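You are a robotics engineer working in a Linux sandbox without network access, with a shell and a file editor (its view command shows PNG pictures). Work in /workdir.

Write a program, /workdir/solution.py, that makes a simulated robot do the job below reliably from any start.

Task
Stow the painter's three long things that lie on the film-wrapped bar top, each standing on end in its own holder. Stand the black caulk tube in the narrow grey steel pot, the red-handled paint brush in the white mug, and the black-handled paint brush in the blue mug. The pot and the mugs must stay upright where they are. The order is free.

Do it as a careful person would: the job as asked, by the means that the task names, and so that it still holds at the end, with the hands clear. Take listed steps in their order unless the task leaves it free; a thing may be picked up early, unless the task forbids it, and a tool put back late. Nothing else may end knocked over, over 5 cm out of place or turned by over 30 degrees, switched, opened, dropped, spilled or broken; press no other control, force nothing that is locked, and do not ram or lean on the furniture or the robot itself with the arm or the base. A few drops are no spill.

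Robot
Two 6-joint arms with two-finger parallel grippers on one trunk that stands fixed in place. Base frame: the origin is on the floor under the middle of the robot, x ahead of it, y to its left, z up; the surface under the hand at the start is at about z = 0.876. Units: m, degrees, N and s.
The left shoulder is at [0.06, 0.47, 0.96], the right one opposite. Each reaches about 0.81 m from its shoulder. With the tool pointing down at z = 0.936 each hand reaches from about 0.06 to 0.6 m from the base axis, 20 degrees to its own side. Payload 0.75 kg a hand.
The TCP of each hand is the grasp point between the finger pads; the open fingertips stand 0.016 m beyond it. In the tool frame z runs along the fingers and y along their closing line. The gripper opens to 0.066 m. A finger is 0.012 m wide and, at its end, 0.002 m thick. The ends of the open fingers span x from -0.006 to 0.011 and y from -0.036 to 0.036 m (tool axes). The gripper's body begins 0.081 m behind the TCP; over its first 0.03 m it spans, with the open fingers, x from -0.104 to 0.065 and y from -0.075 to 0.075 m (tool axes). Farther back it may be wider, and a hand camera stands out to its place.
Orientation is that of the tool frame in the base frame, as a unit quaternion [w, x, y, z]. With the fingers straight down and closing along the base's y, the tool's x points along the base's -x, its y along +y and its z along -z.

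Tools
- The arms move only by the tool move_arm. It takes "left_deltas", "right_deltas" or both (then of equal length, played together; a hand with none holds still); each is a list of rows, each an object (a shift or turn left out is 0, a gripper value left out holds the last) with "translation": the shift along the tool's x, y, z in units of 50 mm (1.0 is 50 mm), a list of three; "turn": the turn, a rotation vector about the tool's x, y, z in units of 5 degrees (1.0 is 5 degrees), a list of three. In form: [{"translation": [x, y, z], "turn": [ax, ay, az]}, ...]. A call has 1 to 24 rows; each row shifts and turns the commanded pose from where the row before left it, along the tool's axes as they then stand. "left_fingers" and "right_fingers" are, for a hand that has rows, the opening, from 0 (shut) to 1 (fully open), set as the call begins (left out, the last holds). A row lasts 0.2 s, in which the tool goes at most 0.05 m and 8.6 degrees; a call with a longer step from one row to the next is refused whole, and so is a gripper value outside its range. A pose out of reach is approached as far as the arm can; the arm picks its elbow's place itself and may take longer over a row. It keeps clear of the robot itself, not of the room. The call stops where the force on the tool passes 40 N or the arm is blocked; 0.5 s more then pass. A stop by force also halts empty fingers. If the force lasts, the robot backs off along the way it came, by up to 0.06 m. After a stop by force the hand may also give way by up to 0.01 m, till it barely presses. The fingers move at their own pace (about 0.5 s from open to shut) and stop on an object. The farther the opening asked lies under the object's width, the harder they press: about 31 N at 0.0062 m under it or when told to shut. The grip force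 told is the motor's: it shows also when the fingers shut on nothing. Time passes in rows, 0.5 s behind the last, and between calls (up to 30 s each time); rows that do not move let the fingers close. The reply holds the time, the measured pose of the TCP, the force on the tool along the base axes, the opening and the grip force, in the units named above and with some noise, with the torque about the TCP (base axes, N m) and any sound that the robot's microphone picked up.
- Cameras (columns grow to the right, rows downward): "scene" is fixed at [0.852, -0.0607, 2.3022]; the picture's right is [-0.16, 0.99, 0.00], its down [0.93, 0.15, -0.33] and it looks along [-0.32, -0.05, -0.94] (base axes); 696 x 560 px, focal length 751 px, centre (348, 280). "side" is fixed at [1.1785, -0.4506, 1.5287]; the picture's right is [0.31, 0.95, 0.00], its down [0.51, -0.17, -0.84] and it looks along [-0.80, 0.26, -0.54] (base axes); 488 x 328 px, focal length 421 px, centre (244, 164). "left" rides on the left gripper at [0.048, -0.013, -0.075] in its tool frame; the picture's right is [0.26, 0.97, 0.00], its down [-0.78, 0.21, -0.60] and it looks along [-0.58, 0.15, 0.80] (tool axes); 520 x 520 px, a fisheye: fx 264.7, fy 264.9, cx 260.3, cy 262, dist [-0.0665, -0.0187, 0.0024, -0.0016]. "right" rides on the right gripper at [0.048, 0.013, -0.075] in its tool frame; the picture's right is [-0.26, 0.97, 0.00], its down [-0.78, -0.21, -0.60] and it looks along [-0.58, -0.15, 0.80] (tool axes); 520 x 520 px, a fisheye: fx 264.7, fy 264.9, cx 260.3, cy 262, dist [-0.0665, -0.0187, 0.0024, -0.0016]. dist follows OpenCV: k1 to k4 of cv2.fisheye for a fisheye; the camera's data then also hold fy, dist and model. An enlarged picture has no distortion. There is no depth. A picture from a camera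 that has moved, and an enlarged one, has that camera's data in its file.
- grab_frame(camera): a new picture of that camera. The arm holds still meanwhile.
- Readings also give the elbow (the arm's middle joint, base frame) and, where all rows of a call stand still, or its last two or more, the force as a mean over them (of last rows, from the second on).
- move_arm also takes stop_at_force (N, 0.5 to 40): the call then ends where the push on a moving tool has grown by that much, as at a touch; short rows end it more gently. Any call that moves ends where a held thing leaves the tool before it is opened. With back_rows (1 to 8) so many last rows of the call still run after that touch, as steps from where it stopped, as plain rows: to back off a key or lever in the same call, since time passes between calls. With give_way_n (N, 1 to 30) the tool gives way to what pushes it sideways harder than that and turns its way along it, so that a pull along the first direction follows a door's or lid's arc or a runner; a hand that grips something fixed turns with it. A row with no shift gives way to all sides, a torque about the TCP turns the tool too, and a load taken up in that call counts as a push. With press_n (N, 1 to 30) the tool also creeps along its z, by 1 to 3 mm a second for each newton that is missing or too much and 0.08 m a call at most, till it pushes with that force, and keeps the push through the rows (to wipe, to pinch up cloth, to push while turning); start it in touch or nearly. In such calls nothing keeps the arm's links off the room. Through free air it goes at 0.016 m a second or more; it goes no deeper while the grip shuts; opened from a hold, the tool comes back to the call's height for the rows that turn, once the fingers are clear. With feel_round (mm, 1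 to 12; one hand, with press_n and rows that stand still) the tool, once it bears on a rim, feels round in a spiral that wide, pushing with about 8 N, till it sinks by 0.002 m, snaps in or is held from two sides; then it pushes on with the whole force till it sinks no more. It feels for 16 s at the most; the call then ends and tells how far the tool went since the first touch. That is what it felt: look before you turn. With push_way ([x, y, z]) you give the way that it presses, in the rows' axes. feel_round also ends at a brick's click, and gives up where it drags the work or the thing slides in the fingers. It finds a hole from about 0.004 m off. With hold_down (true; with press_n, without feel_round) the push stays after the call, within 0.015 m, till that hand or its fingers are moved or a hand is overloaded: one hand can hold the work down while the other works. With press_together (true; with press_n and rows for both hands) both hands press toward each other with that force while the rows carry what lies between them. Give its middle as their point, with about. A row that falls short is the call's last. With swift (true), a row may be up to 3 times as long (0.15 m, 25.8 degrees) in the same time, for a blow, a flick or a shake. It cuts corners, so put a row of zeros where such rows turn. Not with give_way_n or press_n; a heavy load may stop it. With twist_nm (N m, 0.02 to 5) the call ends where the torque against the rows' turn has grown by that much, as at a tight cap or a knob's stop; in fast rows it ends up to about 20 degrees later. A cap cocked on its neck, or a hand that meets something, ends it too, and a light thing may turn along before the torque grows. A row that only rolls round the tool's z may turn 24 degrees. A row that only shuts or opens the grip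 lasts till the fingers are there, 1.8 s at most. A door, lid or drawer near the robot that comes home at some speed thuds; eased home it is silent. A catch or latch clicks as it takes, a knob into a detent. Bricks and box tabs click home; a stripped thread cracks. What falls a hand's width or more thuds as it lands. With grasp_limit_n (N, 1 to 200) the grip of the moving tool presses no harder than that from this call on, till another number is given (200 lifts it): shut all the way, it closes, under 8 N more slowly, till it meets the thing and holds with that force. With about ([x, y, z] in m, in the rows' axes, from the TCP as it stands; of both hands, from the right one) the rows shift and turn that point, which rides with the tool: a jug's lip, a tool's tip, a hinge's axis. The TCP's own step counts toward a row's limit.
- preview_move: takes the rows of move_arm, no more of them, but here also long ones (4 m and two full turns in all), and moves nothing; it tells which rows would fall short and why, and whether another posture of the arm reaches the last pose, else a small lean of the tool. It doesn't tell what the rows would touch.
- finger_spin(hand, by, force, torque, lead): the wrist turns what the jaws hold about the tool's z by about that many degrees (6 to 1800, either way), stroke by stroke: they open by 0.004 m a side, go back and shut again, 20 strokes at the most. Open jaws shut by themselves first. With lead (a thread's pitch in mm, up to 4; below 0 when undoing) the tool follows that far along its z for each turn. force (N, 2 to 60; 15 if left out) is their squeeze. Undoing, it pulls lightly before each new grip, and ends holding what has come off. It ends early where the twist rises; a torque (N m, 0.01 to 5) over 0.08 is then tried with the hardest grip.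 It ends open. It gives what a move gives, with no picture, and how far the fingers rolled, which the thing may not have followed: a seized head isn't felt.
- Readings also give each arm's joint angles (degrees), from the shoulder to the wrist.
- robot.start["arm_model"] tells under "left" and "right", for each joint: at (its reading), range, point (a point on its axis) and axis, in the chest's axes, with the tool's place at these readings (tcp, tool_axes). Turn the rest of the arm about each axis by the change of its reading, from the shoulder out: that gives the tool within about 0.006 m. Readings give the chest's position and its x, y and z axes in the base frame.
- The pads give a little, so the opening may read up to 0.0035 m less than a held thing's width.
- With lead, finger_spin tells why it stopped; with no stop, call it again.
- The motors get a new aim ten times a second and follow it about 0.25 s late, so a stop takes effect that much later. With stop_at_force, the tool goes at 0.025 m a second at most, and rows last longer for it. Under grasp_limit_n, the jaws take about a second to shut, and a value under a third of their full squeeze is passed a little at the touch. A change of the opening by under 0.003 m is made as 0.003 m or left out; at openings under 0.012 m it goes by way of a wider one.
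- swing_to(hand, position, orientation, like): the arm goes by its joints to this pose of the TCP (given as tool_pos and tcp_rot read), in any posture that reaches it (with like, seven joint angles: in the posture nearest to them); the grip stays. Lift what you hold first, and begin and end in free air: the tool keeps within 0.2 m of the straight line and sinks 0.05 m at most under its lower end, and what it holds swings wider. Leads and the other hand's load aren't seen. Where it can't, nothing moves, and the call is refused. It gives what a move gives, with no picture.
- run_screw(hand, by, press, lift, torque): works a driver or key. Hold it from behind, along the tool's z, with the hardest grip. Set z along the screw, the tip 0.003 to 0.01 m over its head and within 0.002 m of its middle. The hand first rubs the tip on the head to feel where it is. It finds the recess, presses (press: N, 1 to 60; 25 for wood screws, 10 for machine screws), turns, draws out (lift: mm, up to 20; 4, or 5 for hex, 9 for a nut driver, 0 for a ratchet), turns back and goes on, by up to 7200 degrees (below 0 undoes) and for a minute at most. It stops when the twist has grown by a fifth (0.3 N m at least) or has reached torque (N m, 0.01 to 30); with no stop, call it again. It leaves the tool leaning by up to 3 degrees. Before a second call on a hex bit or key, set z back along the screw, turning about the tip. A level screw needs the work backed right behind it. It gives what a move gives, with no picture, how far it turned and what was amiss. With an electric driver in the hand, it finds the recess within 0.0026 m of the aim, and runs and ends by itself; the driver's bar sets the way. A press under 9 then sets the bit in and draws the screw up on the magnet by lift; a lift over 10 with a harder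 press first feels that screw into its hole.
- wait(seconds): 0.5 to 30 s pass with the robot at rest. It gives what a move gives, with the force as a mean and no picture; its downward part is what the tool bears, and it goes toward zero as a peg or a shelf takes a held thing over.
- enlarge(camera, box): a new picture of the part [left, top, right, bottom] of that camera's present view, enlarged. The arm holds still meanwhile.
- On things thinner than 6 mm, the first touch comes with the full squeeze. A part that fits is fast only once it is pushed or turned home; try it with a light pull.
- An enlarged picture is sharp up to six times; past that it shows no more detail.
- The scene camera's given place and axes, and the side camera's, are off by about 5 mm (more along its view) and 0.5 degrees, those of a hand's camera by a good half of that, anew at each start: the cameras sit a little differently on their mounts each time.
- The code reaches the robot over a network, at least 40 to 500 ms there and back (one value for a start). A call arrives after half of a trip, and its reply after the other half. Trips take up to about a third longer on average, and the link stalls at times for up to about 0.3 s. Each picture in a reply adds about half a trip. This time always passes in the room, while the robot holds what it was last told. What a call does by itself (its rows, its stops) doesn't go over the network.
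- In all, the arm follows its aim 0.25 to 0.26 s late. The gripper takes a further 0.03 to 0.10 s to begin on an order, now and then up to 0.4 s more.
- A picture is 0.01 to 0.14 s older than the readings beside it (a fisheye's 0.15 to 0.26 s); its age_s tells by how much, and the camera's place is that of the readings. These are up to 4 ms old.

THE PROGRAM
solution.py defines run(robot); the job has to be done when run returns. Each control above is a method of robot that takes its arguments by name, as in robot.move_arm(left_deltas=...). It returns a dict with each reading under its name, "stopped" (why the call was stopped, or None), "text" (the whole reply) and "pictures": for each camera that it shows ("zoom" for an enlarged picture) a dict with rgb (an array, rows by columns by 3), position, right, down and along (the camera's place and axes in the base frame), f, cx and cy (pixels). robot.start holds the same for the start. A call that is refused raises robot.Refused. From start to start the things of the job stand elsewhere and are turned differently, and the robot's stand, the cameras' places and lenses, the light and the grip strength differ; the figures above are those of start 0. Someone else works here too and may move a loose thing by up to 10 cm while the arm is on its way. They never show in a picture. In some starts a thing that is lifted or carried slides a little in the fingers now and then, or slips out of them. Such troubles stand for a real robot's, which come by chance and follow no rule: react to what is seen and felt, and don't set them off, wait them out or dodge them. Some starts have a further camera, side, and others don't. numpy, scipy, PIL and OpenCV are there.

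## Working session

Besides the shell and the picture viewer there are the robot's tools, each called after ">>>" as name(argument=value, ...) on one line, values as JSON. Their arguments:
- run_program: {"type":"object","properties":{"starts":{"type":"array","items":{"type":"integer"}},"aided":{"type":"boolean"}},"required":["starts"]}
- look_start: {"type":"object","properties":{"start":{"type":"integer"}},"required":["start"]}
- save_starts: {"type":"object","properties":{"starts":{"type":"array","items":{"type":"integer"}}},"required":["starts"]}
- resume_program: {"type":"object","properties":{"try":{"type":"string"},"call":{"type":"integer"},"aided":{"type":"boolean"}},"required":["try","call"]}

Start 0 reads:
time_s: 0.0
left_tool_pos: [0.2873, 0.0416, 1.0832]
left_tcp_rot: [-0.003, 0.0, 1.0, 0.006]
left_force: [0.4, -1.1, 0.0]
left_ft_torque: [0.04, 0.01, 0.02]
left_width: 0.0659
left_grasp_force: 0.0
left_joint angles: [62.0, 30.3, 0.0, 41.4, 0.0, 109.1, 62.0]
left_elbow: [0.1551, 0.2909, 1.1891]
right_tool_pos: [0.2941, -0.1975, 1.1377]
right_tcp_rot: [-0.003, 0.0, 1.0, -0.004]
right_force: [0.3, -0.6, -0.5]
right_ft_torque: [0.04, -0.04, -0.01]
right_width: 0.0659
right_grasp_force: 0.1
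right_joint angles: [49.3, 2.4, 0.0, 72.1, 0.0, 106.1, 49.3]
right_elbow: [0.1072, -0.415, 1.2568]
chest position: [0.0, -0.0002, 0.9602]
chest axes: [[1.0, 0.0, 0.0], [0.0, 1.0, 0.0], [0.0, 0.0, 1.0]]
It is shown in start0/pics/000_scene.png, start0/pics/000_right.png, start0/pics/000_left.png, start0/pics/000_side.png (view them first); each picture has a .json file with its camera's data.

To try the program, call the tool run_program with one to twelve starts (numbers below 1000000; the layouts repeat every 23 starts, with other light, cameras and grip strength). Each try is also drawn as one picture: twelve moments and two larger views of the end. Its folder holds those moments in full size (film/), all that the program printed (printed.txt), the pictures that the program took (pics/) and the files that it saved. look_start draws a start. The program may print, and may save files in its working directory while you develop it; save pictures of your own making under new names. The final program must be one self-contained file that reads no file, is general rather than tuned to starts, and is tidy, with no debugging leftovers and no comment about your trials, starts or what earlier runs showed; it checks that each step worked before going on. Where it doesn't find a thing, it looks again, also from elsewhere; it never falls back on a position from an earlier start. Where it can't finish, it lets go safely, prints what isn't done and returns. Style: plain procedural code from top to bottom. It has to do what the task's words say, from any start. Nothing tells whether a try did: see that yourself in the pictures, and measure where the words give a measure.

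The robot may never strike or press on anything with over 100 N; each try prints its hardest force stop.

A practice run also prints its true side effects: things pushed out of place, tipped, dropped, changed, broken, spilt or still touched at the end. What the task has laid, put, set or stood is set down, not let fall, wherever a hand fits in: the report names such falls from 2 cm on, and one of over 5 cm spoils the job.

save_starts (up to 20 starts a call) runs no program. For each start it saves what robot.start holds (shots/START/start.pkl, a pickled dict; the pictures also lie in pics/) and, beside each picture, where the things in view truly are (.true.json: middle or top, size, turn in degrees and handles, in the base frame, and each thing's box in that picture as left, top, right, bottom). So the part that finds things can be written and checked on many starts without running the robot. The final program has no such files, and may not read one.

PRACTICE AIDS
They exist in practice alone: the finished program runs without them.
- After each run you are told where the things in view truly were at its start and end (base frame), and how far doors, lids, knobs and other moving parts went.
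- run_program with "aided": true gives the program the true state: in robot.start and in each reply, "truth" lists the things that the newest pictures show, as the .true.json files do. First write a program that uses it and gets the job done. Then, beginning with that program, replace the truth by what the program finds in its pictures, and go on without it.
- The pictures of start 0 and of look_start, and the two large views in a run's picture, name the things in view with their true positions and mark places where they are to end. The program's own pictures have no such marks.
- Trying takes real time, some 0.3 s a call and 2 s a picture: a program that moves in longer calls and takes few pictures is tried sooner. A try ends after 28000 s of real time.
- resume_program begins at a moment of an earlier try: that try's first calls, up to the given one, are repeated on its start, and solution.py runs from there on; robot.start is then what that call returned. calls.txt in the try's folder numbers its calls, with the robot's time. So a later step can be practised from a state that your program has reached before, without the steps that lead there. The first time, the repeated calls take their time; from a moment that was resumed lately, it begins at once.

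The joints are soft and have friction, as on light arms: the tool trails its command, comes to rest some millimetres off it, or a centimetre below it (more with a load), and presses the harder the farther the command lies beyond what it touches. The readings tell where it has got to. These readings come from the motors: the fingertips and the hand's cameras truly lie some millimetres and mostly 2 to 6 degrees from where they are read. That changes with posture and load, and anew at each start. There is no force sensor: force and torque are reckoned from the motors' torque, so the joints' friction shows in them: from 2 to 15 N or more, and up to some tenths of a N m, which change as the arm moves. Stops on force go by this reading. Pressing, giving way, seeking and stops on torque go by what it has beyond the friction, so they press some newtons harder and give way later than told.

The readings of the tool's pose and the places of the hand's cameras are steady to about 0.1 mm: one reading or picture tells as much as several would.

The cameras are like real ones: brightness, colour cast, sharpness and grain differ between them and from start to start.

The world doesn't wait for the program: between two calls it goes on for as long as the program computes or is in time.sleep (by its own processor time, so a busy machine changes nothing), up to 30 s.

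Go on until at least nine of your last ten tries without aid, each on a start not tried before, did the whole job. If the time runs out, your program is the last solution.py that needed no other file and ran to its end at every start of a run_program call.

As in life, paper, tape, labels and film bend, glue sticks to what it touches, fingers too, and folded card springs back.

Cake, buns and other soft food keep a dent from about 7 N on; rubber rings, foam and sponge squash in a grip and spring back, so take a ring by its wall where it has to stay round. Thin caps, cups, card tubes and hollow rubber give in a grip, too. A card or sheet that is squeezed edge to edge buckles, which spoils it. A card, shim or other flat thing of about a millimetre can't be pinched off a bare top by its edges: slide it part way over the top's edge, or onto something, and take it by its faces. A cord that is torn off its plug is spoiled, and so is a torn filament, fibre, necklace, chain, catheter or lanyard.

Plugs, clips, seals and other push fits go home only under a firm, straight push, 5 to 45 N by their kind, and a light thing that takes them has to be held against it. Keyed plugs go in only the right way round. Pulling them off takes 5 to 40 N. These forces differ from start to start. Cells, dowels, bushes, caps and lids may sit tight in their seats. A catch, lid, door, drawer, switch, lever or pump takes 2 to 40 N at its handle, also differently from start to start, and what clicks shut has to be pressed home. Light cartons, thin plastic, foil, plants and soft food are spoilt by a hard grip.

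```bash
cd /workdir; ls -laR . | head -60; cat start0/pics/*.json; nproc; free -g; python3 -c "import cv2, numpy, scipy; print(cv2.__version__, numpy.__version__, scipy.__version__)"
```

```text
.:
total 16
drwxr-xr-x  4 agent agent 4096 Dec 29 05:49 .
drwxr-xr-x 22 root  root  4096 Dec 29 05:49 ..
drwxr-xr-x  2 agent agent 4096 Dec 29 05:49 pics
drwxr-xr-x  3 agent agent 4096 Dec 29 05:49 start0

./pics:
total 8
drwxr-xr-x 2 agent agent 4096 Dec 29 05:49 .
drwxr-xr-x 4 agent agent 4096 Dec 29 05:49 ..

./start0:
total 12
drwxr-xr-x 3 agent agent 4096 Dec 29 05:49 .
drwxr-xr-x 4 agent agent 4096 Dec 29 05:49 ..
drwxr-xr-x 2 agent agent 4096 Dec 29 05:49 pics

./start0/pics:
total 1640
drwxr-xr-x 2 agent agent   4096 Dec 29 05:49 .
drwxr-xr-x 3 agent agent   4096 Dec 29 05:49 ..
-rw-r--r-- 1 agent agent    274 Jan  1  1970 000_left.json
-rw-r--r-- 1 agent agent 407269 Jan  1  1970 000_left.png
-rw-r--r-- 1 agent agent    277 Jan  1  1970 000_right.json
-rw-r--r-- 1 agent agent 393306 Jan  1  1970 000_right.png
-rw-r--r-- 1 agent agent    198 Jan  1  1970 000_scene.json
-rw-r--r-- 1 agent agent 585050 Jan  1  1970 000_scene.png
-rw-r--r-- 1 agent agent    198 Jan  1  1970 000_side.json
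-rw-r--r-- 1 agent agent 259969 Jan  1  1970 000_side.png
{"position": [0.2396, 0.0282, 1.1577], "right": [-0.2558, 0.9666, 0.0148], "down": [0.78, 0.1973, 0.5939], "along": [0.5711, 0.1636, -0.8044], "f": 264.7, "cx": 260.3, "cy": 262.0, "fy": 264.9, "dist": [-0.0665, -0.0187, 0.0024, -0.0016], "model": "fisheye", "age_s": 0.227}{"position": [0.2461, -0.1845, 1.2129], "right": [0.2558, 0.9667, -0.009], "down": [0.7797, -0.2008, 0.593], "along": [0.5714, -0.1587, -0.8051], "f": 264.7, "cx": 260.3, "cy": 262.0, "fy": 264.9, "dist": [-0.0665, -0.0187, 0.0024, -0.0016], "model": "fisheye", "age_s": 0.188}{"position": [0.852, -0.0607, 2.3022], "right": [-0.1616, 0.9869, 0.0], "down": [0.9318, 0.1526, -0.3293], "along": [-0.3249, -0.0532, -0.9442], "f": 751.1, "cx": 348.0, "cy": 280.0, "age_s": 0.065}{"position": [1.1785, -0.4506, 1.5287], "right": [0.3138, 0.9495, 0.0], "down": [0.5148, -0.1701, -0.8402], "along": [-0.7978, 0.2637, -0.5422], "f": 421.2, "cx": 244.0, "cy": 164.0, "age_s": 0.077}2
               total        used        free      shared  buff/cache   available
Mem:               3           0           3           0           0           3
Swap:              0           0           0
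4.12.0 2.3.5 1.16.1
```

View /workdir/start0/pics/000_scene.png

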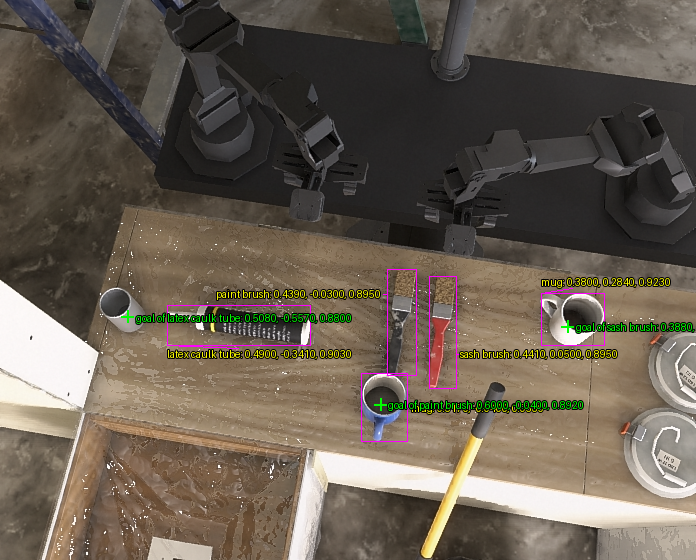

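View /workdir/start0/pics/000_right.png

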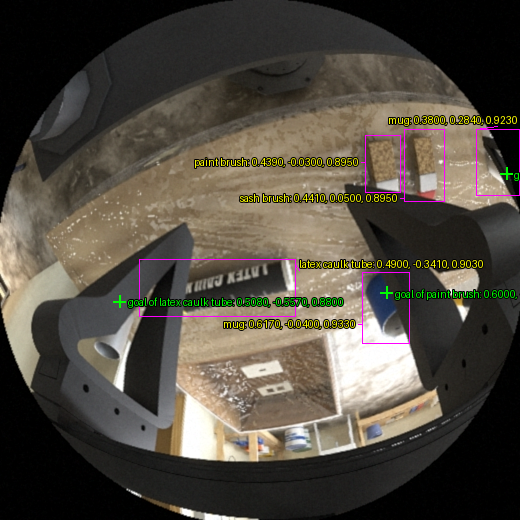

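View /workdir/start0/pics/000_left.png

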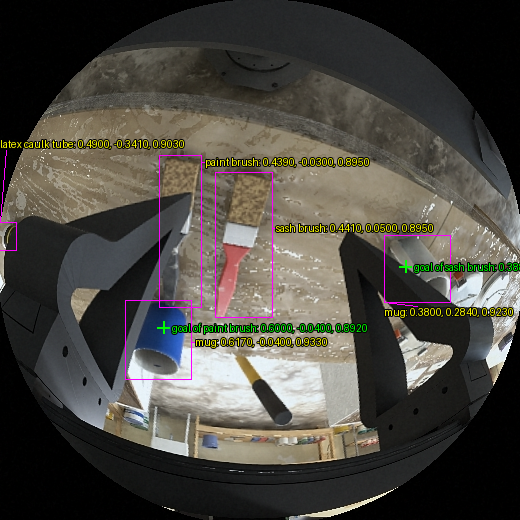

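View /workdir/start0/pics/000_side.png

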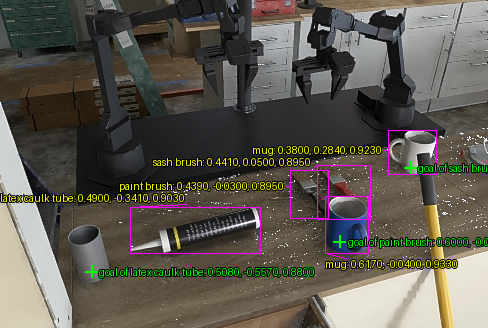

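>>> save_starts(starts=[0,1,2,3,4,5,6,7,8,9,10,11,12,13,14,15,16,17,18,19])

```text
shots/0: start.pkl, pics/000_scene.true.json, pics/000_right.true.json, pics/000_left.true.json, pics/000_side.true.json
shots/1: start.pkl, pics/000_scene.true.json, pics/000_right.true.json, pics/000_left.true.json, pics/000_side.true.json
shots/2: start.pkl, pics/000_scene.true.json, pics/000_right.true.json, pics/000_left.true.json, pics/000_side.true.json
shots/3: start.pkl, pics/000_scene.true.json, pics/000_right.true.json, pics/000_left.true.json, pics/000_side.true.json
shots/4: start.pkl, pics/000_scene.true.json, pics/000_right.true.json, pics/000_left.true.json, pics/000_side.true.json
shots/5: start.pkl, pics/000_scene.true.json, pics/000_right.true.json, pics/000_left.true.json, pics/000_side.true.json
shots/6: start.pkl, pics/000_scene.true.json, pics/000_right.true.json, pics/000_left.true.json, pics/000_side.true.json
shots/7: start.pkl, pics/000_scene.true.json, pics/000_right.true.json, pics/000_left.true.json, pics/000_side.true.json
shots/8: start.pkl, pics/000_scene.true.json, pics/000_right.true.json, pics/000_left.true.json, pics/000_side.true.json
shots/9: start.pkl, pics/000_scene.true.json, pics/000_right.true.json, pics/000_left.true.json, pics/000_side.true.json
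shots/10: start.pkl, pics/000_scene.true.json, pics/000_right.true.json, pics/000_left.true.json, pics/000_side.true.json
shots/11: start.pkl, pics/000_scene.true.json, pics/000_right.true.json, pics/000_left.true.json, pics/000_side.true.json
shots/12: start.pkl, pics/000_scene.true.json, pics/000_right.true.json, pics/000_left.true.json, pics/000_side.true.json
shots/13: start.pkl, pics/000_scene.true.json, pics/000_right.true.json, pics/000_left.true.json, pics/000_side.true.json
shots/14: start.pkl, pics/000_scene.true.json, pics/000_right.true.json, pics/000_left.true.json, pics/000_side.true.json
shots/15: start.pkl, pics/000_scene.true.json, pics/000_right.true.json, pics/000_left.true.json, pics/000_side.true.json
shots/16: start.pkl, pics/000_scene.true.json, pics/000_right.true.json, pics/000_left.true.json, pics/000_side.true.json
shots/17: start.pkl, pics/000_scene.true.json, pics/000_right.true.json, pics/000_left.true.json, pics/000_side.true.json
shots/18: start.pkl, pics/000_scene.true.json, pics/000_right.true.json, pics/000_left.true.json, pics/000_side.true.json
shots/19: start.pkl, pics/000_scene.true.json, pics/000_right.true.json, pics/000_left.true.json, pics/000_side.true.json
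```

>>> save_starts(starts=[20,21,22,23,24,25,26,27,28,29,30,31,32,33,34,35,36,37,38,39])

```text
shots/20: start.pkl, pics/000_scene.true.json, pics/000_right.true.json, pics/000_left.true.json, pics/000_side.true.json
shots/21: start.pkl, pics/000_scene.true.json, pics/000_right.true.json, pics/000_left.true.json, pics/000_side.true.json
shots/22: start.pkl, pics/000_scene.true.json, pics/000_right.true.json, pics/000_left.true.json, pics/000_side.true.json
shots/23: start.pkl, pics/000_scene.true.json, pics/000_right.true.json, pics/000_left.true.json, pics/000_side.true.json
shots/24: start.pkl, pics/000_scene.true.json, pics/000_right.true.json, pics/000_left.true.json, pics/000_side.true.json
shots/25: start.pkl, pics/000_scene.true.json, pics/000_right.true.json, pics/000_left.true.json, pics/000_side.true.json
shots/26: start.pkl, pics/000_scene.true.json, pics/000_right.true.json, pics/000_left.true.json, pics/000_side.true.json
shots/27: start.pkl, pics/000_scene.true.json, pics/000_right.true.json, pics/000_left.true.json, pics/000_side.true.json
shots/28: start.pkl, pics/000_scene.true.json, pics/000_right.true.json, pics/000_left.true.json, pics/000_side.true.json
shots/29: start.pkl, pics/000_scene.true.json, pics/000_right.true.json, pics/000_left.true.json, pics/000_side.true.json
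shots/30: start.pkl, pics/000_scene.true.json, pics/000_right.true.json, pics/000_left.true.json, pics/000_side.true.json
shots/31: start.pkl, pics/000_scene.true.json, pics/000_right.true.json, pics/000_left.true.json, pics/000_side.true.json
shots/32: start.pkl, pics/000_scene.true.json, pics/000_right.true.json, pics/000_left.true.json, pics/000_side.true.json
shots/33: start.pkl, pics/000_scene.true.json, pics/000_right.true.json, pics/000_left.true.json, pics/000_side.true.json
shots/34: start.pkl, pics/000_scene.true.json, pics/000_right.true.json, pics/000_left.true.json, pics/000_side.true.json
shots/35: start.pkl, pics/000_scene.true.json, pics/000_right.true.json, pics/000_left.true.json, pics/000_side.true.json
shots/36: start.pkl, pics/000_scene.true.json, pics/000_right.true.json, pics/000_left.true.json, pics/000_side.true.json
shots/37: start.pkl, pics/000_scene.true.json, pics/000_right.true.json, pics/000_left.true.json, pics/000_side.true.json
shots/38: start.pkl, pics/000_scene.true.json, pics/000_right.true.json, pics/000_left.true.json, pics/000_side.true.json
shots/39: start.pkl, pics/000_scene.true.json, pics/000_right.true.json, pics/000_left.true.json, pics/000_side.true.json
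```

```bash
cd /workdir; ls shots/0 shots/0/pics; cat shots/0/pics/*.true.json; python3 -c "
import pickle
d=pickle.load(open('shots/0/start.pkl','rb'))
for k,v in d.items():
    if k=='pictures':
        for c,p in v.items(): print(c,{a:(b if a!='rgb' else b.shape) for a,b in p.items()})
    else: print(k,':',v)
"
```

```text
shots/0:
pics
start.pkl

shots/0/pics:
000_left.json
000_left.png
000_left.true.json
000_right.json
000_right.png
000_right.true.json
000_scene.json
000_scene.png
000_scene.true.json
000_side.json
000_side.png
000_side.true.json
{"time_s": 0.0, "things": [{"name": "latex caulk tube", "centre": [0.49, -0.341, 0.903], "size": [0.048, 0.046, 0.28], "yaw": 90.0, "tilt": 93, "foot_top_z": [0.873, 0.934], "box": [-4, 222, 16, 250]}, {"name": "stick pot", "top": [0.508, -0.557, 0.88], "size": [0.04, 0.04], "yaw": 69.0}, {"name": "sash brush", "centre": [0.441, 0.05, 0.895], "size": [0.222, 0.038, 0.016], "yaw": -180.0, "tilt": 0, "foot_top_z": [0.886, 0.903], "box": [215, 172, 272, 317]}, {"name": "mug", "top": [0.388, 0.3, 0.883], "size": [0.051, 0.051], "yaw": -117.0}, {"name": "paint brush", "centre": [0.439, -0.03, 0.895], "size": [0.222, 0.038, 0.016], "yaw": -180.0, "tilt": 0, "foot_top_z": [0.886, 0.903], "box": [159, 155, 201, 307]}, {"name": "mug", "top": [0.6, -0.04, 0.892], "size": [0.051, 0.051], "yaw": 0.0}, {"name": "mug", "centre": [0.38, 0.284, 0.923], "size": [0.116, 0.078, 0.095], "yaw": -117.0, "tilt": 0, "foot_top_z": [0.876, 0.971], "handles": [[0.356, 0.236, 0.931]], "box": [384, 235, 450, 302]}, {"name": "mug", "centre": [0.617, -0.04, 0.933], "size": [0.116, 0.078, 0.095], "yaw": 0.0, "tilt": 2, "foot_top_z": [0.883, 0.982], "handles": [[0.67, -0.04, 0.942]], "box": [125, 300, 191, 379]}]}{"time_s": 0.0, "things": [{"name": "latex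 caulk tube", "centre": [0.49, -0.341, 0.903], "size": [0.048, 0.046, 0.28], "yaw": 90.0, "tilt": 93, "foot_top_z": [0.873, 0.934], "box": [139, 259, 295, 316]}, {"name": "stick pot", "top": [0.508, -0.557, 0.88], "size": [0.04, 0.04], "yaw": 69.0}, {"name": "sash brush", "centre": [0.441, 0.05, 0.895], "size": [0.222, 0.038, 0.016], "yaw": -180.0, "tilt": 0, "foot_top_z": [0.886, 0.903], "box": [404, 129, 444, 201]}, {"name": "mug", "top": [0.388, 0.3, 0.883], "size": [0.051, 0.051], "yaw": -117.0}, {"name": "paint brush", "centre": [0.439, -0.03, 0.895], "size": [0.222, 0.038, 0.016], "yaw": -180.0, "tilt": 0, "foot_top_z": [0.886, 0.903], "box": [365, 135, 400, 192]}, {"name": "mug", "top": [0.6, -0.04, 0.892], "size": [0.051, 0.051], "yaw": 0.0}, {"name": "mug", "centre": [0.38, 0.284, 0.923], "size": [0.116, 0.078, 0.095], "yaw": -117.0, "tilt": 0, "foot_top_z": [0.876, 0.971], "handles": [[0.356, 0.236, 0.931]], "box": [476, 129, 519, 195]}, {"name": "mug", "centre": [0.617, -0.04, 0.933], "size": [0.116, 0.078, 0.095], "yaw": 0.0, "tilt": 2, "foot_top_z": [0.883, 0.982], "handles": [[0.67, -0.04, 0.942]], "box": [362, 272, 409, 343]}]}{"time_s": 0.0, "things": [{"name": "latex caulk tube", "centre": [0.49, -0.341, 0.903], "size": [0.048, 0.046, 0.28], "yaw": 90.0, "tilt": 93, "foot_top_z": [0.873, 0.934], "box": [167, 305, 310, 345]}, {"name": "stick pot", "top": [0.508, -0.557, 0.88], "size": [0.04, 0.04], "yaw": 69.0}, {"name": "sash brush", "centre": [0.441, 0.05, 0.895], "size": [0.222, 0.038, 0.016], "yaw": -180.0, "tilt": 0, "foot_top_z": [0.886, 0.903], "box": [429, 276, 456, 388]}, {"name": "mug", "top": [0.388, 0.3, 0.883], "size": [0.051, 0.051], "yaw": -117.0}, {"name": "paint brush", "centre": [0.439, -0.03, 0.895], "size": [0.222, 0.038, 0.016], "yaw":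 -180.0, "tilt": 0, "foot_top_z": [0.886, 0.903], "box": [387, 269, 416, 375]}, {"name": "mug", "top": [0.6, -0.04, 0.892], "size": [0.051, 0.051], "yaw": 0.0}, {"name": "mug", "centre": [0.38, 0.284, 0.923], "size": [0.116, 0.078, 0.095], "yaw": -117.0, "tilt": 0, "foot_top_z": [0.876, 0.971], "handles": [[0.356, 0.236, 0.931]], "box": [541, 293, 604, 345]}, {"name": "mug", "centre": [0.617, -0.04, 0.933], "size": [0.116, 0.078, 0.095], "yaw": 0.0, "tilt": 2, "foot_top_z": [0.883, 0.982], "handles": [[0.67, -0.04, 0.942]], "box": [361, 373, 407, 441]}]}{"time_s": 0.0, "things": [{"name": "latex caulk tube", "centre": [0.49, -0.341, 0.903], "size": [0.048, 0.046, 0.28], "yaw": 90.0, "tilt": 93, "foot_top_z": [0.873, 0.934], "box": [130, 207, 260, 253]}, {"name": "stick pot", "top": [0.508, -0.557, 0.88], "size": [0.04, 0.04], "yaw": 69.0}, {"name": "sash brush", "centre": [0.441, 0.05, 0.895], "size": [0.222, 0.038, 0.016], "yaw": -180.0, "tilt": 0, "foot_top_z": [0.886, 0.903], "box": [317, 165, 370, 219]}, {"name": "mug", "top": [0.388, 0.3, 0.883], "size": [0.051, 0.051], "yaw": -117.0}, {"name": "paint brush", "centre": [0.439, -0.03, 0.895], "size": [0.222, 0.038, 0.016], "yaw": -180.0, "tilt": 0, "foot_top_z": [0.886, 0.903], "box": [290, 170, 328, 218]}, {"name": "mug", "top": [0.6, -0.04, 0.892], "size": [0.051, 0.051], "yaw": 0.0}, {"name": "mug", "centre": [0.38, 0.284, 0.923], "size": [0.116, 0.078, 0.095], "yaw": -117.0, "tilt": 0, "foot_top_z": [0.876, 0.971], "handles": [[0.356, 0.236, 0.931]], "box": [388, 130, 436, 174]}, {"name": "mug", "centre": [0.617, -0.04, 0.933], "size": [0.116, 0.078, 0.095], "yaw": 0.0, "tilt": 2, "foot_top_z": [0.883, 0.982], "handles": [[0.67, -0.04, 0.942]], "box": [325, 196, 368, 253]}]}stopped : None
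text : time_s: 0.0
left_tool_pos: [0.2873, 0.0416, 1.0832]
left_tcp_rot: [-0.003, 0.0, 1.0, 0.006]
left_force: [0.4, -1.1, 0.0]
left_ft_torque: [0.04, 0.01, 0.02]
left_width: 0.0659
left_grasp_force: 0.0
left_joint angles: [62.0, 30.3, 0.0, 41.4, 0.0, 109.1, 62.0]
left_elbow: [0.1551, 0.2909, 1.1891]
right_tool_pos: [0.2941, -0.1975, 1.1377]
right_tcp_rot: [-0.003, 0.0, 1.0, -0.004]
right_force: [0.3, -0.6, -0.5]
right_ft_torque: [0.04, -0.04, -0.01]
right_width: 0.0659
right_grasp_force: 0.1
right_joint angles: [49.3, 2.4, 0.0, 72.1, 0.0, 106.1, 49.3]
right_elbow: [0.1072, -0.415, 1.2568]
chest position: [0.0, -0.0002, 0.9602]
chest axes: [[1.0, 0.0, 0.0], [0.0, 1.0, 0.0], [0.0, 0.0, 1.0]]
time_s : 0.0
left_tool_pos : [0.2873, 0.0416, 1.0832]
left_tcp_rot : [-0.003, 0.0, 1.0, 0.006]
left_force : [0.4, -1.1, 0.0]
left_ft_torque : [0.04, 0.01, 0.02]
left_width : 0.0659
left_grasp_force : 0.0
left_joint angles : [62.0, 30.3, 0.0, 41.4, 0.0, 109.1, 62.0]
left_elbow : [0.1551, 0.2909, 1.1891]
right_tool_pos : [0.2941, -0.1975, 1.1377]
right_tcp_rot : [-0.003, 0.0, 1.0, -0.004]
right_force : [0.3, -0.6, -0.5]
right_ft_torque : [0.04, -0.04, -0.01]
right_width : 0.0659
right_grasp_force : 0.1
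right_joint angles : [49.3, 2.4, 0.0, 72.1, 0.0, 106.1, 49.3]
right_elbow : [0.1072, -0.415, 1.2568]
chest position : [0.0, -0.0002, 0.9602]
chest axes : [[1.0, 0.0, 0.0], [0.0, 1.0, 0.0], [0.0, 0.0, 1.0]]
scene {'position': array([ 0.852 , -0.0607,  2.3022]), 'right': array([-0.1616,  0.9869,  0.    ]), 'down': array([ 0.9318,  0.1526, -0.3293]), 'along': array([-0.3249, -0.0532, -0.9442]), 'f': 751.1, 'cx': 348.0, 'cy': 280.0, 'age_s': 0.065, 'rgb': (560, 696, 3)}
right {'position': array([ 0.2461, -0.1845,  1.2129]), 'right': array([ 0.2558,  0.9667, -0.009 ]), 'down': array([ 0.7797, -0.2008,  0.593 ]), 'along': array([ 0.5714, -0.1587, -0.8051]), 'f': 264.7, 'cx': 260.3, 'cy': 262.0, 'fy': 264.9, 'dist': array([-0.0665, -0.0187,  0.0024, -0.0016]), 'model': 'fisheye', 'age_s': 0.188, 'rgb': (520, 520, 3)}
left {'position': array([0.2396, 0.0282, 1.1577]), 'right': array([-0.2558,  0.9666,  0.0148]), 'down': array([0.78  , 0.1973, 0.5939]), 'along': array([ 0.5711,  0.1636, -0.8044]), 'f': 264.7, 'cx': 260.3, 'cy': 262.0, 'fy': 264.9, 'dist': array([-0.0665, -0.0187,  0.0024, -0.0016]), 'model': 'fisheye', 'age_s': 0.227, 'rgb': (520, 520, 3)}
side {'position': array([ 1.1785, -0.4506,  1.5287]), 'right': array([0.3138, 0.9495, 0.    ]), 'down': array([ 0.5148, -0.1701, -0.8402]), 'along': array([-0.7978,  0.2637, -0.5422]), 'f': 421.2, 'cx': 244.0, 'cy': 164.0, 'age_s': 0.077, 'rgb': (328, 488, 3)}
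arm_model : {'left': {'at': [62.02, 30.34, 0.0, 41.41, 0.03, 109.1, 62.01], 'range': [[-175.0, 175.0], [-104.0, 70.0], [0.0, 0.0], [2.0, 178.0], [-175.0, 175.0], [-105.0, 126.0], [-175.0, 175.0]], 'point': [[0.06, 0.47, -0.0481], [0.06, 0.47, 0.0], [0.06, 0.47, 0.0], [0.1552, 0.2908, 0.2288], [0.2443, 0.1231, 0.2915], [0.2889, 0.0392, 0.3228], [0.2881, 0.0405, 0.2181]], 'axis': [[0.0, 0.0, -1.0], [0.8831, 0.4692, 0.0], [0.0, 0.0, 0.0], [0.8831, 0.4692, 0.0], [-0.4456, 0.8387, -0.3132], [0.8832, 0.469, -0.0005], [0.0074, -0.0128, 0.9999]], 'slides': [False, False, False, False, False, False, False], 'tcp': [0.2875, 0.0417, 0.1231], 'tool_axes': [[-1.0, -0.0005, 0.0066], [-0.0004, 0.9999, 0.0128], [-0.0066, 0.0128, -0.9999]]}, 'right': {'at': [49.34, 2.42, 0.0, 72.06, -0.01, 106.13, 49.26], 'range': [[-175.0, 175.0], [-104.0, 70.0], [0.0, 0.0], [2.0, 178.0], [-175.0, 175.0], [-105.0, 126.0], [-175.0, 175.0]], 'point': [[0.06, -0.47, -0.048], [0.06, -0.47, 0.0], [0.06, -0.47, 0.0], [0.107, -0.4153, 0.2972], [0.2326, -0.2691, 0.3507], [0.2953, -0.196, 0.3775], [0.2946, -0.1968, 0.2727]], 'axis': [[0.0, 0.0, 1.0], [-0.7586, 0.6515, 0.0], [0.0, 0.0, 0.0], [-0.7586, 0.6515, 0.0], [0.6278, 0.731, 0.2676], [-0.7586, 0.6516, -0.0001], [-0.0069, -0.0082, -0.9999]], 'slides': [False, False, False, False, False, False, False], 'tcp': [0.294, -0.1976, 0.1778], 'tool_axes': [[-1.0, -0.0007, 0.0061], [-0.0007, 1.0, -0.0082], [-0.0061, -0.0082, -0.9999]]}}
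```

```bash
cd /workdir; mkdir -p work; cat > work/montage.py <<'E'
import pickle, sys, numpy as np, cv2
def load(i): return pickle.load(open(f'/workdir/shots/{i}/start.pkl','rb'))
if __name__=='__main__':
    for g in range(4):
        ims=[]
        for i in range(g*6,g*6+6):
            d=load(i); im=d['pictures']['scene']['rgb'].copy()
            cv2.putText(im,str(i),(10,30),0,1,(255,255,0),2)
            ims.append(im)
        print([i.shape for i in ims])
        H=max(i.shape[0] for i in ims);W=max(i.shape[1] for i in ims)
        ims=[np.pad(i,((0,H-i.shape[0]),(0,W-i.shape[1]),(0,0))) for i in ims]
        m=np.vstack([np.hstack(ims[:3]),np.hstack(ims[3:])])
        cv2.imwrite(f'/workdir/work/m{g}.png',m[...,::-1])
E
python3 work/montage.py
python3 - <<'E'
import json,pickle
for i in range(40):
    d=pickle.load(open(f'/workdir/shots/{i}/start.pkl','rb'))
    t=json.load(open(f'/workdir/shots/{i}/pics/000_scene.true.json'))
    print(i, list(d['pictures']), d['pictures']['scene']['position'], d['pictures']['scene']['f'], d['left_tool_pos'], d['right_tool_pos'], d['chest position'])
    for th in t['things']:
        print('   ',{k:v for k,v in th.items() if k!='box'})
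    if i>=5: break
E
```

```text
[(560, 696, 3), (560, 696, 3), (560, 696, 3), (560, 696, 3), (560, 696, 3), (560, 696, 3)]
[(560, 696, 3), (560, 696, 3), (560, 696, 3), (560, 696, 3), (560, 696, 3), (560, 696, 3)]
[(560, 696, 3), (560, 696, 3), (560, 696, 3), (560, 696, 3), (560, 696, 3), (560, 696, 3)]
[(560, 696, 3), (560, 696, 3), (560, 696, 3), (560, 696, 3), (560, 696, 3), (560, 696, 3)]
0 ['scene', 'right', 'left', 'side'] [ 0.852  -0.0607  2.3022] 751.1 [0.2873, 0.0416, 1.0832] [0.2941, -0.1975, 1.1377] [0.0, -0.0002, 0.9602]
    {'name': 'latex caulk tube', 'centre': [0.49, -0.341, 0.903], 'size': [0.048, 0.046, 0.28], 'yaw': 90.0, 'tilt': 93, 'foot_top_z': [0.873, 0.934]}
    {'name': 'stick pot', 'top': [0.508, -0.557, 0.88], 'size': [0.04, 0.04], 'yaw': 69.0}
    {'name': 'sash brush', 'centre': [0.441, 0.05, 0.895], 'size': [0.222, 0.038, 0.016], 'yaw': -180.0, 'tilt': 0, 'foot_top_z': [0.886, 0.903]}
    {'name': 'mug', 'top': [0.388, 0.3, 0.883], 'size': [0.051, 0.051], 'yaw': -117.0}
    {'name': 'paint brush', 'centre': [0.439, -0.03, 0.895], 'size': [0.222, 0.038, 0.016], 'yaw': -180.0, 'tilt': 0, 'foot_top_z': [0.886, 0.903]}
    {'name': 'mug', 'top': [0.6, -0.04, 0.892], 'size': [0.051, 0.051], 'yaw': 0.0}
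    {'name': 'mug', 'centre': [0.38, 0.284, 0.923], 'size': [0.116, 0.078, 0.095], 'yaw': -117.0, 'tilt': 0, 'foot_top_z': [0.876, 0.971], 'handles': [[0.356, 0.236, 0.931]]}
    {'name': 'mug', 'centre': [0.617, -0.04, 0.933], 'size': [0.116, 0.078, 0.095], 'yaw': 0.0, 'tilt': 2, 'foot_top_z': [0.883, 0.982], 'handles': [[0.67, -0.04, 0.942]]}
1 ['scene', 'right', 'left', 'side'] [ 0.2873 -0.3245  1.9036] 570.2 [0.2759, 0.0914, 1.0842] [0.2744, -0.0928, 1.0834] [-0.0, 0.0002, 0.9599]
    {'name': 'latex caulk tube', 'centre': [0.49, -0.241, 0.903], 'size': [0.048, 0.046, 0.28], 'yaw': 90.0, 'tilt': 93, 'foot_top_z': [0.873, 0.934]}
    {'name': 'stick pot', 'top': [0.63, -0.401, 0.88], 'size': [0.04, 0.04], 'yaw': -83.0}
    {'name': 'sash brush', 'centre': [0.442, 0.15, 0.895], 'size': [0.222, 0.038, 0.016], 'yaw': 180.0, 'tilt': 0, 'foot_top_z': [0.886, 0.903]}
    {'name': 'mug', 'top': [0.49, 0.307, 0.883], 'size': [0.051, 0.051], 'yaw': 0.0}
    {'name': 'paint brush', 'centre': [0.439, 0.07, 0.895], 'size': [0.222, 0.038, 0.016], 'yaw': -180.0, 'tilt': 0, 'foot_top_z': [0.886, 0.903]}
    {'name': 'mug', 'top': [0.6, 0.06, 0.892], 'size': [0.051, 0.051], 'yaw': 0.0}
    {'name': 'mug', 'centre': [0.508, 0.307, 0.923], 'size': [0.116, 0.078, 0.095], 'yaw': 0.0, 'tilt': 0, 'foot_top_z': [0.876, 0.971], 'handles': [[0.562, 0.307, 0.931]]}
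    {'name': 'mug', 'centre': [0.617, 0.06, 0.933], 'size': [0.116, 0.078, 0.095], 'yaw': 0.0, 'tilt': 2, 'foot_top_z': [0.883, 0.982], 'handles': [[0.67, 0.06, 0.942]]}
2 ['scene', 'right', 'left', 'side'] [ 0.4878 -0.1101  1.9566] 453.9 [0.272, 0.1017, 1.0847] [0.2758, -0.09, 1.0836] [0.0001, -0.0001, 0.9599]
    {'name': 'latex caulk tube', 'centre': [0.49, -0.241, 0.903], 'size': [0.048, 0.046, 0.28], 'yaw': 90.0, 'tilt': 93, 'foot_top_z': [0.873, 0.934]}
    {'name': 'stick pot', 'top': [0.666, -0.391, 0.88], 'size': [0.04, 0.04], 'yaw': 124.0}
    {'name': 'sash brush', 'centre': [0.442, 0.15, 0.895], 'size': [0.222, 0.038, 0.016], 'yaw': 180.0, 'tilt': 0, 'foot_top_z': [0.886, 0.903]}
    {'name': 'mug', 'top': [0.49, 0.307, 0.883], 'size': [0.051, 0.051], 'yaw': 0.0}
    {'name': 'paint brush', 'centre': [0.439, 0.07, 0.895], 'size': [0.222, 0.038, 0.016], 'yaw': -180.0, 'tilt': 0, 'foot_top_z': [0.886, 0.903]}
    {'name': 'mug', 'top': [0.6, 0.06, 0.892], 'size': [0.051, 0.051], 'yaw': 0.0}
    {'name': 'mug', 'centre': [0.508, 0.307, 0.923], 'size': [0.116, 0.078, 0.095], 'yaw': 0.0, 'tilt': 0, 'foot_top_z': [0.876, 0.971], 'handles': [[0.562, 0.307, 0.931]]}
    {'name': 'mug', 'centre': [0.617, 0.06, 0.933], 'size': [0.116, 0.078, 0.095], 'yaw': 0.0, 'tilt': 2, 'foot_top_z': [0.883, 0.982], 'handles': [[0.67, 0.06, 0.942]]}
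3 ['scene', 'right', 'left', 'side'] [ 0.5959 -0.1415  2.0469] 627.6 [0.2738, 0.0972, 1.1237] [0.321, -0.7248, 1.073] [-0.0, 0.0, 0.96]
    {'name': 'latex caulk tube', 'centre': [0.49, -0.241, 0.903], 'size': [0.048, 0.046, 0.28], 'yaw': 90.0, 'tilt': 93, 'foot_top_z': [0.873, 0.934]}
    {'name': 'stick pot', 'top': [0.479, -0.451, 0.88], 'size': [0.04, 0.04], 'yaw': -73.0}
    {'name': 'sash brush', 'centre': [0.442, 0.15, 0.895], 'size': [0.222, 0.038, 0.016], 'yaw': 180.0, 'tilt': 0, 'foot_top_z': [0.886, 0.903]}
    {'name': 'mug', 'top': [0.49, 0.307, 0.883], 'size': [0.051, 0.051], 'yaw': 0.0}
    {'name': 'paint brush', 'centre': [0.439, 0.07, 0.895], 'size': [0.222, 0.038, 0.016], 'yaw': -180.0, 'tilt': 0, 'foot_top_z': [0.886, 0.903]}
    {'name': 'mug', 'top': [0.6, 0.06, 0.892], 'size': [0.051, 0.051], 'yaw': 0.0}
    {'name': 'stirrer pot', 'centre': [0.479, -0.451, 0.926], 'size': [0.06, 0.06, 0.1], 'yaw': -73.0, 'tilt': 0, 'foot_top_z': [0.876, 0.976]}
    {'name': 'mug', 'centre': [0.508, 0.307, 0.923], 'size': [0.116, 0.078, 0.095], 'yaw': 0.0, 'tilt': 0, 'foot_top_z': [0.876, 0.971], 'handles': [[0.562, 0.307, 0.931]]}
    {'name': 'mug', 'centre': [0.617, 0.06, 0.933], 'size': [0.116, 0.078, 0.095], 'yaw': 0.0, 'tilt': 2, 'foot_top_z': [0.883, 0.982], 'handles': [[0.67, 0.06, 0.942]]}
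4 ['scene', 'right', 'left', 'side'] [ 0.3611 -0.4413  2.0303] 657.3 [0.2965, 0.1932, 1.1098] [0.3736, -0.6564, 1.0715] [0.0, 0.0001, 0.96]
    {'name': 'latex caulk tube', 'centre': [0.49, -0.141, 0.903], 'size': [0.048, 0.046, 0.28], 'yaw': 90.0, 'tilt': 93, 'foot_top_z': [0.873, 0.934]}
    {'name': 'stick pot', 'top': [0.543, -0.235, 0.88], 'size': [0.04, 0.04], 'yaw': 0.0}
    {'name': 'sash brush', 'centre': [0.441, 0.25, 0.895], 'size': [0.222, 0.038, 0.016], 'yaw': -180.0, 'tilt': 0, 'foot_top_z': [0.886, 0.903]}
    {'name': 'mug', 'top': [0.49, 0.408, 0.883], 'size': [0.051, 0.051], 'yaw': 0.0}
    {'name': 'paint brush', 'centre': [0.439, 0.17, 0.895], 'size': [0.222, 0.038, 0.016], 'yaw': -180.0, 'tilt': 0, 'foot_top_z': [0.886, 0.903]}
    {'name': 'mug', 'top': [0.6, 0.16, 0.892], 'size': [0.051, 0.051], 'yaw': 0.0}
    {'name': 'mug', 'centre': [0.508, 0.408, 0.923], 'size': [0.116, 0.078, 0.095], 'yaw': 0.0, 'tilt': 0, 'foot_top_z': [0.876, 0.971], 'handles': [[0.562, 0.408, 0.931]]}
    {'name': 'mug', 'centre': [0.617, 0.16, 0.933], 'size': [0.116, 0.078, 0.095], 'yaw': 0.0, 'tilt': 2, 'foot_top_z': [0.883, 0.982], 'handles': [[0.67, 0.16, 0.942]]}
5 ['scene', 'right', 'left', 'side'] [ 0.3599 -0.1956  1.9133] 537.2 [0.2882, 0.0381, 1.0831] [0.3122, -0.1681, 1.134] [-0.0003, -0.0, 0.9601]
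    {'name': 'latex caulk tube', 'centre': [0.49, -0.341, 0.903], 'size': [0.048, 0.046, 0.28], 'yaw': 90.0, 'tilt': 93, 'foot_top_z': [0.873, 0.934]}
    {'name': 'stick pot', 'top': [0.543, -0.435, 0.88], 'size': [0.04, 0.04], 'yaw': 0.0}
    {'name': 'sash brush', 'centre': [0.441, 0.05, 0.895], 'size': [0.222, 0.038, 0.016], 'yaw': 180.0, 'tilt': 0, 'foot_top_z': [0.886, 0.903]}
    {'name': 'mug', 'top': [0.49, 0.207, 0.883], 'size': [0.051, 0.051], 'yaw': 0.0}
    {'name': 'paint brush', 'centre': [0.439, -0.03, 0.895], 'size': [0.222, 0.038, 0.016], 'yaw': -180.0, 'tilt': 0, 'foot_top_z': [0.886, 0.903]}
    {'name': 'mug', 'top': [0.6, -0.04, 0.892], 'size': [0.051, 0.051], 'yaw': 0.0}
    {'name': 'mug', 'centre': [0.508, 0.207, 0.923], 'size': [0.116, 0.078, 0.095], 'yaw': 0.0, 'tilt': 0, 'foot_top_z': [0.876, 0.971], 'handles': [[0.562, 0.207, 0.931]]}
    {'name': 'mug', 'centre': [0.617, -0.04, 0.933], 'size': [0.116, 0.078, 0.095], 'yaw': 0.0, 'tilt': 2, 'foot_top_z': [0.883, 0.982], 'handles': [[0.67, -0.04, 0.942]]}
    {'name': 'stirrer pot', 'centre': [0.543, -0.435, 0.926], 'size': [0.06, 0.06, 0.1], 'yaw': 0.0, 'tilt': 0, 'foot_top_z': [0.876, 0.976]}
```

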